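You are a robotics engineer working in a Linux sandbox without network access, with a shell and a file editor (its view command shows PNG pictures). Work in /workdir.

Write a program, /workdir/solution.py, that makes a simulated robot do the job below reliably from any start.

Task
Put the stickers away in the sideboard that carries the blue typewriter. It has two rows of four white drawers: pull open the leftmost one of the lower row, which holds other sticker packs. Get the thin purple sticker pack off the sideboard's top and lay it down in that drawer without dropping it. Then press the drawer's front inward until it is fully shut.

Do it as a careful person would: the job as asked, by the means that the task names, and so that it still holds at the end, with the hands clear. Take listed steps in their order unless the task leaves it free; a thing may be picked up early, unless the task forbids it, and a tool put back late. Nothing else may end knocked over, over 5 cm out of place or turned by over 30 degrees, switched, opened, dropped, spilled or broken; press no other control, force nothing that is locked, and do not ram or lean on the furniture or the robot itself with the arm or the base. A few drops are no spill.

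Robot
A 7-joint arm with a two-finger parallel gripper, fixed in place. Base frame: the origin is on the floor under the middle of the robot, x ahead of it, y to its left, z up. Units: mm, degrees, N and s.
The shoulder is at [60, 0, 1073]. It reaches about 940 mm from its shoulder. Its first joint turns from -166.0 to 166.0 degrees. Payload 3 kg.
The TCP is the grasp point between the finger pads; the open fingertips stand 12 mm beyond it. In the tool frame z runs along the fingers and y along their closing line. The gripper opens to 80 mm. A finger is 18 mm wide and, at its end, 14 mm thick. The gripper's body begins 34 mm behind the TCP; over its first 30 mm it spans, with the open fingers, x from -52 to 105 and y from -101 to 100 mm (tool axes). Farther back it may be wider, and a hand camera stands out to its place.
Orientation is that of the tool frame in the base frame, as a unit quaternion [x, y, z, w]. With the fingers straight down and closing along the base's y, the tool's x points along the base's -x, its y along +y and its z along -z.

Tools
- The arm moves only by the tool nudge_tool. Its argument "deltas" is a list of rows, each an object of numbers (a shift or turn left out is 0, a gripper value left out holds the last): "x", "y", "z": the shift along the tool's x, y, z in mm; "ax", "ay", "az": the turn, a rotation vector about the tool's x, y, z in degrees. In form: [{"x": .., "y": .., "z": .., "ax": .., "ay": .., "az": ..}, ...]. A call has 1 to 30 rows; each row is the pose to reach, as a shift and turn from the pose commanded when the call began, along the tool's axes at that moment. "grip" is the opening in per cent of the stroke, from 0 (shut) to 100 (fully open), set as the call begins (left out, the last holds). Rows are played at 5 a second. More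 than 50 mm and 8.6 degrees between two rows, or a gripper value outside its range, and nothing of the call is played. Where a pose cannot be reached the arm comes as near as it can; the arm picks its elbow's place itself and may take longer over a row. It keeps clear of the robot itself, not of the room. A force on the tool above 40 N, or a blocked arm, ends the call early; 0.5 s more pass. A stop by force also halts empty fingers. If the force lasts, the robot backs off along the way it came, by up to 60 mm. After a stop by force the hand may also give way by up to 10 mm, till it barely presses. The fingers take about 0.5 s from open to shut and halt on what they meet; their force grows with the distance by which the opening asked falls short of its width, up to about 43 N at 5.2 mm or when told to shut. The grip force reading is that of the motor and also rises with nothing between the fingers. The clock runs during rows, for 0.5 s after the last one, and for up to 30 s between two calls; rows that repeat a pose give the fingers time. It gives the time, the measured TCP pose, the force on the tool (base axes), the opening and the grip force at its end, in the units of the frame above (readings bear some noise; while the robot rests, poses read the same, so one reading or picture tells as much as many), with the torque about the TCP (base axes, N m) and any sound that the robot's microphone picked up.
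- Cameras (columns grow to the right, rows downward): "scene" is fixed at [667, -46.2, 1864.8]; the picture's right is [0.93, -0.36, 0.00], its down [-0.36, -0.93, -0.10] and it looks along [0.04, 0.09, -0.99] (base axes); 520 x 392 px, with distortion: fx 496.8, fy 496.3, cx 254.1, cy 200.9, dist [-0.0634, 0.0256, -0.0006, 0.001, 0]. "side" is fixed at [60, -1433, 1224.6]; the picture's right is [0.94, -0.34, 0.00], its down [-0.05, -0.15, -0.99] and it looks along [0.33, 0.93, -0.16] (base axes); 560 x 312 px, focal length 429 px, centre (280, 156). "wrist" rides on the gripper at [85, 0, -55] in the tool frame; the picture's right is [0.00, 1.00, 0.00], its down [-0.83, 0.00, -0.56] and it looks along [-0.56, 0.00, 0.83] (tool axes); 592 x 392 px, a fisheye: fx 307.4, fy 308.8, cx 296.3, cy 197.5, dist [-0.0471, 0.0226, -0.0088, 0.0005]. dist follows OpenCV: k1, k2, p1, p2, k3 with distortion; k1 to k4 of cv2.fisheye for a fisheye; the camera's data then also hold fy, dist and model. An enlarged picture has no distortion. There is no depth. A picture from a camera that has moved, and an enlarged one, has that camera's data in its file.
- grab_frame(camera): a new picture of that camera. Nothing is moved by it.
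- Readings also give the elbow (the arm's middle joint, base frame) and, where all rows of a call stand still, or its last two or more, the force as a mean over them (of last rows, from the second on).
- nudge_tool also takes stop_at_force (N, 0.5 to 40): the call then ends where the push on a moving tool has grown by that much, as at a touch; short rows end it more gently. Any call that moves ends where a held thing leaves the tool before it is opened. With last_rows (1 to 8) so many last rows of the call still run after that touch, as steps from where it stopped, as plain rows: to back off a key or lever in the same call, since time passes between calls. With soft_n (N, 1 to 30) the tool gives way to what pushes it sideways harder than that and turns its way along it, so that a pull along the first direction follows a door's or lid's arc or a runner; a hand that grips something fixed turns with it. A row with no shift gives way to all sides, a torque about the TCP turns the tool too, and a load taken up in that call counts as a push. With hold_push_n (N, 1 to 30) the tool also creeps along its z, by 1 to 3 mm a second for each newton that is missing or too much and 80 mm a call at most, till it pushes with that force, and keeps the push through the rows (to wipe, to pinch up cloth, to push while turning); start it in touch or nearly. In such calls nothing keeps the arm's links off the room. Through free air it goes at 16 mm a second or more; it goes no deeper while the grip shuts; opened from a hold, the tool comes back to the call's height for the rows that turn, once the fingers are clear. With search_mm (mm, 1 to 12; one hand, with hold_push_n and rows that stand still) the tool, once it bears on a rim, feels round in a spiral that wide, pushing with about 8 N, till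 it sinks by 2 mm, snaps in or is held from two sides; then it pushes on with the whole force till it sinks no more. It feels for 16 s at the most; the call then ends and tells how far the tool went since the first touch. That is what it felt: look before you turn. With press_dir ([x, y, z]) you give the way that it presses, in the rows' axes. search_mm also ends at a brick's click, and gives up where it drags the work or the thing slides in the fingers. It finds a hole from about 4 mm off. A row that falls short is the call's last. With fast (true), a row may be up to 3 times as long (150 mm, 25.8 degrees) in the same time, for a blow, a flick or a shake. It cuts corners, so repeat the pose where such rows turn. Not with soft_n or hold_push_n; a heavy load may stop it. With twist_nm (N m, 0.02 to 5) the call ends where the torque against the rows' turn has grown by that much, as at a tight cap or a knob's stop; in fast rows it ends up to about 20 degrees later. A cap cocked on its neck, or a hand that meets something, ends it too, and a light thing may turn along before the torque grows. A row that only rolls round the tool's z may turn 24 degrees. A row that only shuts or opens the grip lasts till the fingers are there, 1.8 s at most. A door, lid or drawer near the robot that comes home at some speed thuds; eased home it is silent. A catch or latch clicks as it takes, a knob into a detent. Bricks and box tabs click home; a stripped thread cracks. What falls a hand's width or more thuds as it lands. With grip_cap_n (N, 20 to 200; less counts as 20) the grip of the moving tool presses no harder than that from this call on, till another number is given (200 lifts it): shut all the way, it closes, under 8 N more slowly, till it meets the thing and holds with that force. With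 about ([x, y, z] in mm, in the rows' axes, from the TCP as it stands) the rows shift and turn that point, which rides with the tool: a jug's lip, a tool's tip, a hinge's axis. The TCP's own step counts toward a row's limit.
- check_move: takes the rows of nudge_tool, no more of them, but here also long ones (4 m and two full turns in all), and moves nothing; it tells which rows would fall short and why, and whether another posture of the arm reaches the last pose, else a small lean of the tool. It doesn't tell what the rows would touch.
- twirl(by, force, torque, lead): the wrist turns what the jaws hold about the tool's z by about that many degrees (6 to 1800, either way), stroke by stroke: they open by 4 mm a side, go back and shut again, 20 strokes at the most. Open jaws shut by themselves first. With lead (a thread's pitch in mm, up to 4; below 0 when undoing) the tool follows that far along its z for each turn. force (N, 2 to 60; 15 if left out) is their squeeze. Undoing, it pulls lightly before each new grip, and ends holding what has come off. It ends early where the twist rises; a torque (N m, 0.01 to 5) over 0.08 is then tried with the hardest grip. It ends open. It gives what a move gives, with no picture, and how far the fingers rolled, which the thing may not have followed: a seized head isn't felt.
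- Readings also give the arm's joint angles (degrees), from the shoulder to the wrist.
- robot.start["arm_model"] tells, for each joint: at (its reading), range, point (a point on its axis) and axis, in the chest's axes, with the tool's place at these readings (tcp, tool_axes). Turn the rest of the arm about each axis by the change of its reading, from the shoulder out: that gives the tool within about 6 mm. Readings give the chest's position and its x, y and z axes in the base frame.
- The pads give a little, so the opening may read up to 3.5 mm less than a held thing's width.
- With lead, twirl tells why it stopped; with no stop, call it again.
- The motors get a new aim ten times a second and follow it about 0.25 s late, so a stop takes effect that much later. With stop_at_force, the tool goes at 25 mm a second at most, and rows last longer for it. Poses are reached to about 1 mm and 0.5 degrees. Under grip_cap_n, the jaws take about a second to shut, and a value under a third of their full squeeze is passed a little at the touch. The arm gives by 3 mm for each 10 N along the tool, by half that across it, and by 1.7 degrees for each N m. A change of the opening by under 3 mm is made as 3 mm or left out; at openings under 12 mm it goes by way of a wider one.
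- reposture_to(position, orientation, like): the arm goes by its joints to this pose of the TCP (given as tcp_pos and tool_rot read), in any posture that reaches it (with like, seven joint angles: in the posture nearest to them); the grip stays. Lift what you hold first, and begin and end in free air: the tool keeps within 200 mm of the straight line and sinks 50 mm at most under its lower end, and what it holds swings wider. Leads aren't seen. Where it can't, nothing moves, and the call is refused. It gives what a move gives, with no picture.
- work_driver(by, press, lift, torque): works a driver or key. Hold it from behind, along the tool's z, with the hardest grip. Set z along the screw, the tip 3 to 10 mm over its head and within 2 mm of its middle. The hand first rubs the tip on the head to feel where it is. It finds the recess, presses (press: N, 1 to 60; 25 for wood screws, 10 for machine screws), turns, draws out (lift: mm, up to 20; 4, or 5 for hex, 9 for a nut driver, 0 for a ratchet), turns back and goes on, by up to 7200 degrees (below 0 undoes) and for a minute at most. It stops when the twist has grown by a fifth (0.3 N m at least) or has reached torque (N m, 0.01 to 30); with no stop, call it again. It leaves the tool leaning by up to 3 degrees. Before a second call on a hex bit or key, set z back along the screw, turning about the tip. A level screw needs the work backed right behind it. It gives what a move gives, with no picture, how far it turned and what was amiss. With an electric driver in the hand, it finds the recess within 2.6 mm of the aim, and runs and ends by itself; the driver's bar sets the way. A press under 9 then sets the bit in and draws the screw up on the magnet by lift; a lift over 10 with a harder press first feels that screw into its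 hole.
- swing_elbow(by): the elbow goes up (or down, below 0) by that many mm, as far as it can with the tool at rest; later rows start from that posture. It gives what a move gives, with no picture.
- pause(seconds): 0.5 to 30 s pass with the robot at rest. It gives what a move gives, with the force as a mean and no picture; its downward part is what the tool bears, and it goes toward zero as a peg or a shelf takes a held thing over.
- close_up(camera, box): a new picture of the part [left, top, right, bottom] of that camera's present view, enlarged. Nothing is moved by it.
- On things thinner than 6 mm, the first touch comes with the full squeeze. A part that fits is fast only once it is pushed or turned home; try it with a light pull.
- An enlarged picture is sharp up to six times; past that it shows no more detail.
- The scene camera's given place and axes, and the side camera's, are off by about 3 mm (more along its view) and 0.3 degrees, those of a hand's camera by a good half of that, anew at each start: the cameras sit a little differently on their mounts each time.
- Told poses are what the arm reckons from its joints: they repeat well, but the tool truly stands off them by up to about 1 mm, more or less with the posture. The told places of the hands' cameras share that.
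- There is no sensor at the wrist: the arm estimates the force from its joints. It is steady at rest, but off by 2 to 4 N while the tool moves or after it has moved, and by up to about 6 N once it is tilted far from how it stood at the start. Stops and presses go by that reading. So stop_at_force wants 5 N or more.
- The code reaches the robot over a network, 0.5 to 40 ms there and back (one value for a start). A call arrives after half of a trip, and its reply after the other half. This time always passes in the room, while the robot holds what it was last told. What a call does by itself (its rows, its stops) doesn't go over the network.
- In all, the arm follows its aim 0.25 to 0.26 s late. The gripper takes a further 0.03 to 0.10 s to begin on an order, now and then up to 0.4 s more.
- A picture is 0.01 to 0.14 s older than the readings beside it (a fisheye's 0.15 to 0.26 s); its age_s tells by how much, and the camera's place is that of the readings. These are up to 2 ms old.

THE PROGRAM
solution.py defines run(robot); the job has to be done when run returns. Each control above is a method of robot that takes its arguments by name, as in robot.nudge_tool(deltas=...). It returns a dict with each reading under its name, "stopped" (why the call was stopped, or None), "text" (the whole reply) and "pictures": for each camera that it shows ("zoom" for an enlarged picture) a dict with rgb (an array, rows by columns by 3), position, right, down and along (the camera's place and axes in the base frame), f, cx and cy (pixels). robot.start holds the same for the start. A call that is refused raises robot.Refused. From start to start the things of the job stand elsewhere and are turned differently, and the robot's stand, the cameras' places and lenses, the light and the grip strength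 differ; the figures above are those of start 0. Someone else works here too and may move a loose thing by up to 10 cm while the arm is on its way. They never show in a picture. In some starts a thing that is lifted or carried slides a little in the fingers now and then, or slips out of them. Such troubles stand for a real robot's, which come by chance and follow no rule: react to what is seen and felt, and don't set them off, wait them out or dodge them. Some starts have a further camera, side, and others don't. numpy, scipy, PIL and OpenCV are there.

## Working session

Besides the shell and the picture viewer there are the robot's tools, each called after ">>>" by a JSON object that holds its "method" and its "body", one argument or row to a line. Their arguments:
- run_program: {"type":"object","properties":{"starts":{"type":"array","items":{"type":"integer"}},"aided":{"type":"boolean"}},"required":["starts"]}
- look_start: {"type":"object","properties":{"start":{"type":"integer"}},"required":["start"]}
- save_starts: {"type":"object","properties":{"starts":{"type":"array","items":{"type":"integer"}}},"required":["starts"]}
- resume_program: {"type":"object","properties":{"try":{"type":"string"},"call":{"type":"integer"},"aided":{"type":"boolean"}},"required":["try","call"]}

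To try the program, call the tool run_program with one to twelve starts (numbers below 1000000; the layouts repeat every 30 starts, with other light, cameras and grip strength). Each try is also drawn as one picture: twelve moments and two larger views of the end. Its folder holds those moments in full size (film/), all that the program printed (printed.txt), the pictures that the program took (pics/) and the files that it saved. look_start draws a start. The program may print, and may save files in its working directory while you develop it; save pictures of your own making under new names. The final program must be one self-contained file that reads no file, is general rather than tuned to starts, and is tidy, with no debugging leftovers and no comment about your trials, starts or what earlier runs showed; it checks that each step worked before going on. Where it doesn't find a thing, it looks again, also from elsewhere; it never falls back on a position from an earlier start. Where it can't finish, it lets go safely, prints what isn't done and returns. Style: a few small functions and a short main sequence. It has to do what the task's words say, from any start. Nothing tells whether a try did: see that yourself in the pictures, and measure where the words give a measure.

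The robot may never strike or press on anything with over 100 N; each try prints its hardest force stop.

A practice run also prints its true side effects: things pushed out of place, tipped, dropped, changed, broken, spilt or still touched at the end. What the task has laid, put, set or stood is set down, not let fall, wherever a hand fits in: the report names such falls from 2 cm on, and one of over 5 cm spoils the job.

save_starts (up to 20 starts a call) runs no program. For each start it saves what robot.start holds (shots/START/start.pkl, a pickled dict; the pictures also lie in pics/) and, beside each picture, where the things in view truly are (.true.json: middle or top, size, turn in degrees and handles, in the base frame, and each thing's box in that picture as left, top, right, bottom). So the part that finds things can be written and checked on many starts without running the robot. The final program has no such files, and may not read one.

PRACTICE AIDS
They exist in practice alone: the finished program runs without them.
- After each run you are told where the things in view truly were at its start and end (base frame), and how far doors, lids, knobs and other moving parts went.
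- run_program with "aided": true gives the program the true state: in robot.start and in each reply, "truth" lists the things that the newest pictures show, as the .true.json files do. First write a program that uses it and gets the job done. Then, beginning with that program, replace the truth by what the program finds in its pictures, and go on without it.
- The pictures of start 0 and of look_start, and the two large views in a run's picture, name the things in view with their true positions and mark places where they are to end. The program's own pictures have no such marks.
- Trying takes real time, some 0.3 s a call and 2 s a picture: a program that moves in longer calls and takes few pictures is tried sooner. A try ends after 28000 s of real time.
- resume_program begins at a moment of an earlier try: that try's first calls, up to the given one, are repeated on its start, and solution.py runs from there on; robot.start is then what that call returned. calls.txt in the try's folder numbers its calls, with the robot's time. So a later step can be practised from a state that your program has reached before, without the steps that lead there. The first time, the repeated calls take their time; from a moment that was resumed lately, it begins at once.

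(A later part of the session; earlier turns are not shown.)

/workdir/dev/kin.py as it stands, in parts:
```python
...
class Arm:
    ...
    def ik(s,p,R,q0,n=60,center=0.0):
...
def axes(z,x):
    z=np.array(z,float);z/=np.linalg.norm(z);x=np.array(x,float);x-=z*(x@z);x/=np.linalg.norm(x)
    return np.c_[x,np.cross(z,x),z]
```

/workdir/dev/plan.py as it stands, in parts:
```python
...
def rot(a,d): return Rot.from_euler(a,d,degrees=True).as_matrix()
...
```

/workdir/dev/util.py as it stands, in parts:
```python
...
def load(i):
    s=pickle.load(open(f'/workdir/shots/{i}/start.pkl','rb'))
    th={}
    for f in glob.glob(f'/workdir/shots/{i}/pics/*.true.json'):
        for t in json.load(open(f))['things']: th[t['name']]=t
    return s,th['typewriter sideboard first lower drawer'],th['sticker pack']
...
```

```bash
cd /workdir/dev; cat plan.py; cat > t5.py <<'E'
from util import *
from kin import *
s,d,p=load(1);A=Arm(s);print(A.at,A.rng.T,A.pt,A.ax,A.tcp,sep='\n')
for lean in(25,35,40,45,50,60):
    R=rot('z',-12)@rot('y',-lean)@axes([0,0,-1],[1,0,0]);q=[0,20,0,100,0,28,-160]
    for r in range(700,1000,5):
        P=np.array([60,0,969])+rot('z',-12)@[r,0,0]
        q2,e=A.ik(P,R,q,center=.3)
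        if e>1:break
        q=q2
    print(lean,r-5,q)
E
python t5.py; grep -n "go\|jump" ../runs/004_start8/printed.txt | cut -c1-220 | head -40
```

```text
from util import *
from kin import *
np.set_printoptions(precision=0,suppress=True,linewidth=170)
def rot(a,d): return Rot.from_euler(a,d,degrees=True).as_matrix()
def boxes(out):
    B={'cab':([34,-1300,0],[460,1700,950]),'top':([20,-1300,930],[460,1700,950]),'type':([70,-110,950],[400,230,1100]),'uh':([-6,-56,854],[34,56,866]),'uh2':([-6,-420,854],[34,-306,866]),'uh3':([-6,-780,854],[34,-668,866]),'wall':([460,-1300,0],[600,1700,2500])}
    B['front']=([34-out,-172,578],[50-out,172,755]);B['lh']=([-6-out,-56,676],[34-out,56,688])
    if out:
        B['sl']=([34-out,150,578],[34,160,710]);B['sr']=([34-out,-160,578],[34,-150,710]);B['floor']=([34-out,-160,570],[34,160,589])
    return B
HAND=np.array([[x,y,z] for x in(-32,0,32) for y in np.linspace(-101,101,9) for z in(-34,-67,-100)]+[[-52,y,z] for y in(55,100) for z in(-34,-75)]+[[x,y,z] for x in(70,105) for y in(-18,18) for z in(-40,-80)])
def clear(arm,q,F,o,B,fingers=False):
    p,R,P,A=arm.fk(q)
    pts=[(p+HAND@R.T,0,'hand')]
    if fingers: pts.append((p+np.array([[0,y,12] for y in(-50,0,50)])@R.T,9,'fing'))
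    t=np.linspace(0,1,8)[:,None]
    z=R[:,2];w=P[5];f=p-z*210
    pts+=[(p-z*(110+140*t),52,'l7'),(w+(f-w)*t,60,'l6'),(P[3]+(w-P[3])*t,62,'fore'),(w+A[5]*(t*2-1)*75,55,'plate')]
    best=(1e9,'')
    for X,r,n in pts:
        X=(X-o)@F
        for k,(a,b) in B.items():
            d=np.linalg.norm(np.maximum(0,np.maximum(np.array(a)-X,X-np.array(b))),axis=1).min()-r
            best=min(best,(round(d),n+'-'+k))
    return best
def cyl(c,a,t0,t1,r0,r1=None,n=5):
    r1=r0 if r1 is None else r1
    u=np.cross(a,[.3,.5,.81]);u/=np.linalg.norm(u);v=np.cross(a,u)
    th=np.linspace(0,2*np.pi,20,endpoint=False)[:,None]
    return np.vstack([c+a*t+r*(np.cos(th)*u+np.sin(th)*v) for t,r in zip(np.linspace(t0,t1,n),np.linspace(r0,r1,n))])
def body(arm,q):
    p,R,P,A=arm.fk(q);z=R[:,2];w=P[5];f=p-z*((p-w)@z);u=(f-w)/np.linalg.norm(f-w)
    return {'hand':p+HAND@R.T,'l7':np.vstack([cyl(p,-z,100,262,46,n=8),p+np.array([[-62+y,-62-y,zz] for y in(-14,14) for zz in(-110,-140)])@R.T]),
      'l6':np.vstack([cyl(w,A[5],-50,50,50),cyl(w,u,0,88,46)]),
      'plate':np.vstack([cyl(w,A[5],50,125,52,42),cyl(w+A[5]*88,-A[4],0,180,40)]),
      'fore':np.vstack([cyl(w,-A[4],160,400,60,n=8),cyl(P[3],A[3],-100,100,62)])}
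def clear(arm,q,F,o,B,skip=(),n=1):
    res=[]
    for nm,X in body(arm,q).items():
        X=(X-o)@F
        for k,(a,b) in B.items():
            if nm+'-'+k in skip: continue
            d=np.maximum(np.array(a)-X,X-np.array(b))
            d=(np.linalg.norm(np.maximum(0,d),axis=1)+np.minimum(d.max(1),0)).min()
            res.append((round(d),nm+'-'+k))
    return sorted(res)[0] if n==1 else sorted(res)[:n]
[ -4.9  -37.1   -2.62 143.03  -1.65  74.03  -6.56]
[[-164.  -99. -164.    6. -164.  -33. -209.]
 [ 164.   99.  164.  174.  164.  179.  119.]]
[[  60.     0.  1073. ]
 [  60.     0.  1073. ]
 [-129.9   16.3 1325. ]
 [ -64.8    6.9 1374.7]
 [ 324.3  -40.1 1348.5]
 [ 324.3  -40.1 1348.5]
 [ 411.8  -50.1 1241.6]]
[[ 0.00000000e+00  0.00000000e+00  1.00000000e+00]
 [ 8.55032518e-02  9.96337891e-01  0.00000000e+00]
 [-6.00991190e-01  5.15992436e-02  7.97588307e-01]
 [ 1.21697962e-01  9.92183386e-01  2.75995378e-02]
 [ 9.55250624e-01 -1.09494340e-01 -2.74785797e-01]
 [ 1.13899119e-01  9.93492315e-01 -9.99992265e-05]
 [ 2.99999985e-04 -9.99999950e-05 -9.99999950e-01]]
[ 411.8  -50.1 1141.6]
2:jump [  92. -421. 1090.] t 5.0 p [  92.3 -420.9 1089.7] z [0.5, 0.0, -0.87] F [-1.  -0.4 -0.9] w 80.1 0.1 q [-24, 32, 22, 83, -11, 37, -182] stop None
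4:go [ 174. -421.  985.] t 6.4 p [ 173.7 -421.8  987.4] z [0.5, -0.0, -0.87] F [-0.3 -0.3  0.5] w 48.1 0.0 q [-16, 58, 18, 53, -15, 41, -182] stop None
7:go [ 174. -421.  962.] t 8.7 p [ 174.  -421.3  969.9] z [0.5, -0.0, -0.86] F [ 0.5 -0.4  0.1] w 48.1 0.0 q [-16, 59, 18, 54, -16, 39, -182] stop stopped in row 9: the force on the tool changed by as much as was asked; 
8:      ["joints allow a turn about the tool's z of: [320.0, -30.0]", "stopped in row 9: the force on the tool changed by as much as was asked; the commanded pose now lies on the row's line, as far along as the tool got"
11:go [ 124.  -421.1  969.9] t 12.3 p [ 123.8 -420.5  969.9] z [0.5, 0.0, -0.86] F [1.9 0.8 4.6] w 48.1 0.1 q [-22, 46, 19, 78, -16, 29, -180] stop None
14:go [  93.8 -420.5  969.9] t 14.9 p [  93.7 -420.9  969.9] z [0.46, 0.17, -0.87] F [0.5 0.5 8.3] w 48.1 0.0 q [-34, 45, 33, 84, -13, 31, -205] stop None
17:go [  93.7 -420.9  969.9] t 17.4 p [  93.9 -421.1  969.9] z [0.5, 0.05, -0.87] F [-0.3 -0.6  6.1] w 48.1 0.2 q [-27, 42, 24, 87, -15, 25, -186] stop None
20:go [  73.7 -420.9 1069.9] t 18.8 p [  73.3 -421.3 1064.7] z [0.5, -0.0, -0.87] F [-0.3 -0.2  0.2] w 48.1 0.0 q [-28, 30, 24, 90, -13, 32, -180] stop NoneTraceback (most recent call last):
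  File "/workdir/dev/t5.py", line 5, in <module>
    R=rot('z',-12)@rot('y',-lean)@axes([0,0,-1],[1,0,0]);q=[0,20,0,100,0,28,-160]
      ^^^
NameError: name 'rot' is not defined. Did you mean: 'Rot'?
```

```bash
cd /workdir/dev; sed -i 's/^from kin import \*/from plan import */' t5.py; python t5.py | tail -6; cat trans.py
```

```text
25 885 [ -13.   70.    2.   29.   -2.   56. -180.]
35 910 [ -12.   74.    1.   28.   -1.   44. -180.]
40 920 [ -12.   76.   -0.   27.    0.   38. -180.]
45 925 [ -13.   72.    3.   37.   -4.   27. -179.]
50 930 [ -13.   72.    2.   38.   -4.   20. -179.]
60 695 [0, 20, 0, 100, 0, 28, -160]
from plan import *
import sys
DOWN=axes([0,0,-1],[-1,0,0]);G=axes([1,0,0],[0,1,0]);PR=rot('z',-8)@rot('y',-35)@axes([0,0,-1],[1,0,0])
for i in [0,4,5,8,10,19,24,26,27,36,40]:
    s,d,pk=load(i);o,X,Y=frame(d);F=np.c_[X,Y,[0,0,1]];arm=Arm(s)
    c=(np.array(pk['centre'])-o)@F;sh=(np.array([60,0,0])-o)@F;gy=sh[1]-220
    print(i,'shoulder',sh,'pack',c)
    q=np.array(s['joint angles'])
    def jump(n,p,R,seed,out):
        global q
        P=o+F@p;q2,e=arm.ik(P,F@R,[np.degrees(np.arctan2(P[1],P[0]-60))+seed[0],*seed[1:]])
        qs=[q+(q2-q)*t for t in np.linspace(0,1,15)];ps=np.array([arm.fk(x)[0] for x in qs])
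        u=ps[-1]-ps[0];u/=np.linalg.norm(u);dev=np.linalg.norm(np.cross(ps-ps[0],u),axis=1).max()
        tips=np.array([(arm.fk(x)[0]+arm.fk(x)[1][:,2]*65-o)@F for x in qs])
        r=q2.copy();r[0]-=np.degrees(np.arctan2(P[1],P[0]-60))
        print(f'  {n:7}',r,round(e,1),'m',round(arm.margin(q2)),min(clear(arm,x,F,o,boxes(out)) for x in qs),'dev',round(dev),'sink',round(min(ps[0,2],ps[-1,2])-ps[:,2].min()),'tipX',round(tips[:,0].max()),'tipZ',round(tips[:,2].min()));q=q2
    def lin(n,pts,R,out):
        global q
        m=99;cl=(999,'')
        for p in pts:
            p0=arm.fk(q)[0]
            for t in np.linspace(0,1,6)[1:]:
                q,e=arm.ik(p0+(o+F@p-p0)*t,F@R,q);m=min(m,arm.margin(q) if e<1 else -e)
                cl=min(cl,clear(arm,q,F,o,boxes(out),skip=('hand-lh','hand-floor')))
        print(f'    {n:7}',q,'m',round(m),cl)
    H=rot('y',15)@G
    jump('look',[-230,-30,1050],rot('y',-15)@DOWN,[0,0,0,120,0,45,25],0)
    jump('pre',[-200,0,830],H,[10,28,0,135,-128,64,-100],0)
    lin('grasp',[[-80,0,690],[0,0,682]],H,0)
    lin('pull',[[-257,0,682]],H,0)
    lin('up',[[-295,0,690],[-295,0,850],[-200,0,1050]],H,257)
    jump('packlook',[c[0]-70,min(c[1],-260),1100],PR,[0,25,0,95,0,30,-172],257)
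    lin('press',[[c[0],min(c[1],-225),970],[80,gy,970],[52,gy,970],[52,gy,1000],[-60,gy,1080]],PR,257)
    jump('edgepre',[-70,gy,1010],G,[-35,20,35,135,148,55,-90],257)
    lin('edge',[[-50,gy,953],[5,gy,953],[5,gy,975],[-110,gy,1010]],G,257)
    L=rot('x',22)@DOWN
    jump('above',[-130,45,960],L,[-20,25,25,110,10,40,20],257)
    lin('lay',[[-100,45,780],[-90,45,720],[-75,45,650],[-75,5,624],[-75,25,660],[-90,30,720],[-100,30,780],[-200,0,950]],L,257)
    jump('push',[-300,0,870],H,[15,15,0,148,-118,70,-105],257)
    lin('push',[[-300,0,718],[-250,0,718]],H,257)
```

```bash
cd /workdir; ls runs/005_start1; head -30 runs/005_start1/calls.txt | cut -c1-260; grep -v "^ \|PACK" runs/005_start1/printed.txt | cut -c1-200 | head -70
```

```text
calls.txt
film
film.png
pics
printed.txt
solution.py
1 2.1 s reposture_to
2 2.2 s grab_frame
3 6.4 s reposture_to
4 6.4 s grab_frame
5 8.4 s nudge_tool
6 8.4 s grab_frame
7 10.3 s nudge_tool
8 12.4 s nudge_tool
9 17.7 s nudge_tool
10 17.8 s grab_frame
11 20.3 s nudge_tool
12 21.6 s nudge_tool
13 23.1 s nudge_tool
14 25.4 s nudge_tool
15 28.7 s reposture_to
16 28.7 s grab_frame
17 30.4 s nudge_tool
18 30.5 s grab_frame
19 31.8 s nudge_tool
20 33.6 s nudge_tool
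21 33.6 s grab_frame
22 34.7 s nudge_tool
23 37.2 s nudge_tool
24 38.4 s nudge_tool
25 40.1 s nudge_tool
26 40.1 s grab_frame
27 41.9 s nudge_tool
28 43.5 s nudge_tool
29 43.5 s grab_frame
30 44.7 s nudge_tool
jump [-230  -30 1050] t 2.1 p [-230.5  -29.7 1049.8] z [0.26, -0.0, -0.97] F [0.7 0.5 0.1] w 80.0 0.1 q [38, -10, -1, 137, -14, 42, 46] stop None
jump [-200    0  830] t 6.4 p [-200.4   -0.5  829.6] z [0.97, 0.0, -0.26] F [-0.9 -1.5  2. ] w 80.0 0.0 q [50, 28, -1, 136, -127, 64, -103] stop None
go [-80   0 690] t 8.4 p [-79.6   0.9 690.7] z [0.97, -0.0, -0.26] F [-1.  -1.2  0.6] w 40.0 0.0 q [42, 58, -4, 106, -136, 61, -99] stop None
go [  2   0 682] t 10.3 p [  2.    0.1 681.9] z [0.97, -0.0, -0.26] F [-0.4 -1.7  1.1] w 40.0 0.1 q [37, 66, -6, 89, -138, 52, -103] stop None
grip t 12.4 p [  1.8   0.1 681.4] z [0.97, -0.0, -0.26] F [-1.3 -1.6  1.5] w 11.8 28.7 q [37, 66, -6, 89, -138, 52, -103] stop None
go [-254    0  682] t 17.7 p [-248.9    0.1  681.4] z [0.97, 0.0, -0.26] F [ 7.5  0.7 -4. ] w 11.8 29.2 q [52, 52, 3, 127, -126, 77, -92] stop None
grip t 20.3 p [-249.1    0.   680.2] z [0.97, 0.0, -0.25] F [-1.5 -1.3  1.4] w 39.8 0.1 q [52, 52, 3, 127, -126, 77, -92] stop None
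go [-300    0  690] t 21.6 p [-304.7   -0.3  692.8] z [0.96, 0.0, -0.26] F [-0.6 -1.6  0.7] w 39.8 0.1 q [55, 49, 6, 133, -120, 80, -91] stop None
go [-300    0  850] t 23.1 p [-299.2   -0.4  850.1] z [0.97, -0.0, -0.26] F [-2.1  0.1  2.1] w 39.8 0.1 q [53, 20, 7, 148, -116, 71, -102] stop None
go [-200    0 1080] t 25.4 p [-200.5    0.4 1080.7] z [0.97, -0.0, -0.26] F [-1.4 -1.3  0.9] w 79.8 0.0 q [44, -8, 1, 142, -112, 47, -134] stop None
jump [  62. -475. 1130.] t 28.7 p [  62.  -475.  1129.6] z [0.56, -0.12, -0.82] F [ 0.6 -0.3  0.3] w 79.8 0.0 q [-18, 14, 6, 104, -3, 27, -178] stop None
go [ 142. -475. 1010.] t 30.4 p [ 142.6 -474.4 1010.3] z [0.55, -0.17, -0.82] F [0.8 0.5 0.3] w 39.8 0.0 q [-12, 36, 1, 89, -11, 21, -165] stop None
go [ 142. -475.  978.] t 31.8 p [ 142.3 -475.6  978.3] z [0.55, -0.17, -0.82] F [ 0.7 -0.9 -0.1] w 39.8 0.0 q [-11, 38, 0, 90, -12, 17, -164] stop None
go [ 142. -475.  962.] t 33.6 p [ 141.8 -475.9  970.5] z [0.55, -0.17, -0.82] F [-0.3 -0.1  1.2] w 39.8 0.0 q [-12, 39, 0, 89, -12, 17, -164] stop stopped in row 6: the force on the tool changed by as
press t 34.7 p [ 141.8 -475.7  970.5] z [0.55, -0.17, -0.82] F [ 0.9 -1.1  5. ] w 39.8 0.0 q [-12, 39, 0, 90, -12, 16, -164] stop None
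go [  70.  -543.9  970.5] t 37.2 p [  71.3 -542.9  970.2] z [0.56, -0.12, -0.82] F [0.1 0.  7.3] w 40.0 0.5 q [-30, 31, 13, 104, -9, 11, -181] stop None
go [  71.3 -542.9 1000.2] t 38.4 p [  71.1 -544.3  996.4] z [0.55, -0.12, -0.82] F [-1.1 -0.1 -0.2] w 39.8 0.1 q [-31, 29, 14, 104, -9, 14, -181] stop None
go [  20. -543. 1110.] t 40.1 p [  19.  -542.7 1109.9] z [0.56, -0.12, -0.82] F [-0.8 -0.8  0.2] w 79.8 0.1 q [-39, 12, 21, 111, -1, 23, -186] stop None
go [ 102. -541.  978.] t 41.9 p [ 102.8 -540.7  978.1] z [0.56, -0.11, -0.82] F [-0.9 -0.5  0.3] w 39.8 0.1 q [-28, 35, 13, 96, -10, 14, -179] stop None
go [ 102. -541.  962.] t 43.5 p [ 101.8 -540.7  970.5] z [0.56, -0.11, -0.82] F [-1.4 -1.5  0.8] w 39.8 0.1 q [-28, 36, 12, 96, -10, 14, -179] stop stopped in row 6: the force on the tool changed by a
press t 44.7 p [ 101.8 -540.8  970.4] z [0.56, -0.12, -0.82] F [-1.8 -1.6  6.2] w 39.8 0.1 q [-28, 36, 12, 97, -11, 13, -178] stop None
go [  52.  -543.   970.4] t 47.0 p [  53.4 -542.8  970.4] z [0.57, -0.12, -0.82] F [0.7 0.1 6.3] w 39.8 0.3 q [-31, 29, 14, 109, -11, 8, -179] stop None
go [  53.4 -542.8 1000.4] t 48.4 p [  52.2 -542.6  996.8] z [0.56, -0.13, -0.82] F [-0.3 -0.7  0.3] w 39.8 0.1 q [-33, 26, 16, 108, -10, 12, -179] stop None
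go [ -25. -543. 1110.] t 50.1 p [ -24.6 -544.  1110.4] z [0.56, -0.11, -0.82] F [-1.4 -1.1 -0.2] w 79.8 0.1 q [-47, 5, 28, 120, 7, 21, -194] stop None
jump [ -70. -543. 1020.] t 54.1 p [ -70.1 -543.  1019.6] z [1.0, -0.0, 0.0] F [-0.8 -0.9  2.8] w 79.8 0.1 q [-59, 11, 32, 136, 147, 57, -76] stop None
go [ -45. -543.  953.] t 55.5 p [ -44.9 -542.8  953.2] z [1.0, 0.0, -0.0] F [-1.1 -2.3  0.9] w 32.5 0.0 q [-56, 24, 29, 130, 146, 60, -85] stop None
go [   4. -543.  953.] t 57.8 p [   3.6 -543.1  952.7] z [1.0, 0.0, 0.0] F [-1.  -0.2  1.8] w 32.5 0.0 q [-53, 30, 30, 120, 148, 55, -86] stop None
grip t 59.2 p [   3.5 -543.1  952.8] z [1.0, 0.0, 0.0] F [-0.9 -0.5  1.8] w 5.0 29.2 q [-53, 30, 30, 120, 148, 55, -86] stop None
go [   4. -543.  975.] t 60.6 p [   4.3 -543.   974.7] z [1.0, 0.0, 0.0] F [-2.  -0.2  1.9] w 5.0 29.1 q [-53, 27, 30, 121, 148, 53, -84] stop None
go [-110. -543. 1010.] t 62.4 p [-109.6 -542.5 1010.6] z [1.0, -0.01, 0.0] F [-1.1 -1.2  2.5] w 5.0 29.2 q [-59, 6, 29, 143, 145, 61, -75] stop None
jump [-130   45  960] t 66.0 p [-130.2   45.5  960.1] z [0.0, 0.38, -0.93] F [0.  0.5 0.1] w 5.0 28.7 q [15, 19, 19, 116, 22, 36, 15] stop None
go [-98  45 780] t 68.0 p [-97.9  44.1 780.3] z [0.0, 0.37, -0.93] F [-0.5 -0.6  0.8] w 5.0 28.8 q [16, 43, 17, 107, 20, 22, 9] stop None
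go [-90  45 720] t 69.3 p [-90.1  45.1 719.7] z [0.0, 0.37, -0.93] F [0.1 1.2 0. ] w 5.0 29.3 q [16, 52, 17, 102, 20, 19, 7] stop None
go [-75  45 668] t 70.9 p [-75.4  44.9 667.9] z [-0.01, 0.38, -0.93] F [0.3 1.1 0.5] w 5.0 28.9 q [16, 61, 17, 94, 19, 18, 5] stop None
go [-75  45 635] t 72.7 p [-74.5  45.6 653.9] z [-0.0, 0.38, -0.93] F [ 0.1 -0.1  2. ] w 5.0 29.1 q [16, 64, 16, 92, 19, 18, 5] stop stopped in row 7: the force on the tool changed by as much as was a
go [-74.5  45.6 653.9] t 74.0 p [-75.   45.  653.8] z [0.0, 0.37, -0.93] F [0.4 0.4 0.1] w 20.0 0.0 q [17, 63, 16, 92, 19, 17, 6] stop None
go [-74.5  39.6 653.9] t 75.1 p [-74.1  40.  653.5] z [0.0, 0.37, -0.93] F [0.3 0.6 1.3] w 40.0 0.1 q [16, 63, 16, 92, 19, 17, 5] stop None
go [-74.5  21.6 645.9] t 76.9 p [-74.5  21.4 646.5] z [-0.0, 0.38, -0.93] F [0.6 0.4 0. ] w 40.0 0.1 q [14, 64, 17, 94, 19, 17, 3] stop None
go [-75.    9.6 624. ] t 79.0 p [-75.    9.5 624.1] z [-0.0, 0.38, -0.93] F [0.  0.7 0.9] w 40.0 0.0 q [12, 66, 18, 93, 18, 16, 1] stop None
go [-75.   -2.4 624. ] t 80.7 p [-75.5  -2.3 624.4] z [0.01, 0.37, -0.93] F [0.  0.8 0.3] w 40.0 0.1 q [11, 66, 18, 94, 18, 15, 0] stop None
go [-75  25 665] t 82.0 p [-74.7  24.8 664. ] z [-0.0, 0.38, -0.93] F [ 0.1 -0.3  0.3] w 40.0 0.1 q [14, 61, 17, 96, 19, 17, 4] stop None
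go [-90  30 720] t 83.3 p [-90.2  29.4 720.5] z [0.0, 0.37, -0.93] F [-0.3  0.8 -0.1] w 40.0 0.0 q [14, 52, 18, 104, 20, 18, 6] stop None
go [-98  30 780] t 84.8 p [-98.   30.4 780. ] z [-0.0, 0.37, -0.93] F [ 0.2 -0.1  0.7] w 80.0 0.0 q [13, 43, 19, 109, 20, 21, 8] stop None
go [-200    0  950] t 86.6 p [-200.1    0.4  949.5] z [-0.0, 0.37, -0.93] F [0.5 0.6 0.1] w 80.0 0.1 q [8, 8, 26, 133, 30, 31, 8] stop None
jump [-300    0  870] t 90.7 p [-299.9    0.   870. ] z [0.97, 0.0, -0.26] F [-0.9 -1.7  2.6] w 80.0 0.1 q [56, 16, 4, 149, -116, 69, -105] stop None
go [-300    0  718] t 92.3 p [-300.1    0.3  718.3] z [0.97, -0.0, -0.25] F [-1.5 -0.7  1.5] w 0.0 21.0 q [60, 45, 2, 135, -118, 76, -91] stop None
go [-255    0  718] t 93.6 p [-254.5   -0.2  718.2] z [0.97, 0.0, -0.26] F [-0.2 -0.5  2.8] w 0.0 22.0 q [57, 45, -1, 132, -123, 72, -92] stop None
go [  5   0 718] t 98.7 p [  1.1  -0.1 717.9] z [0.97, -0.0, -0.26] F [-10.3  -1.8   4.3] w 0.0 21.0 q [41, 60, -9, 93, -136, 49, -102] stop None
go [ 30   0 718] t 101.2 p [ 19.4   0.3 718.2] z [0.97, -0.0, -0.26] F [-6.7 -1.3  4.4] w 0.0 21.5 q [40, 62, -10, 89, -136, 47, -104] stop stopped in row 10: the force on the tool changed by as much 
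go [-80   0 690] t 102.5 p [-51.3  -1.5 716.5] z [0.98, 0.0, -0.22] F [-1.6 -1.   8.4] w 32.8 0.1 q [46, 57, -10, 104, -135, 57, -97] stop stopped in row 4: the force on the tool passed its limit at 4
```

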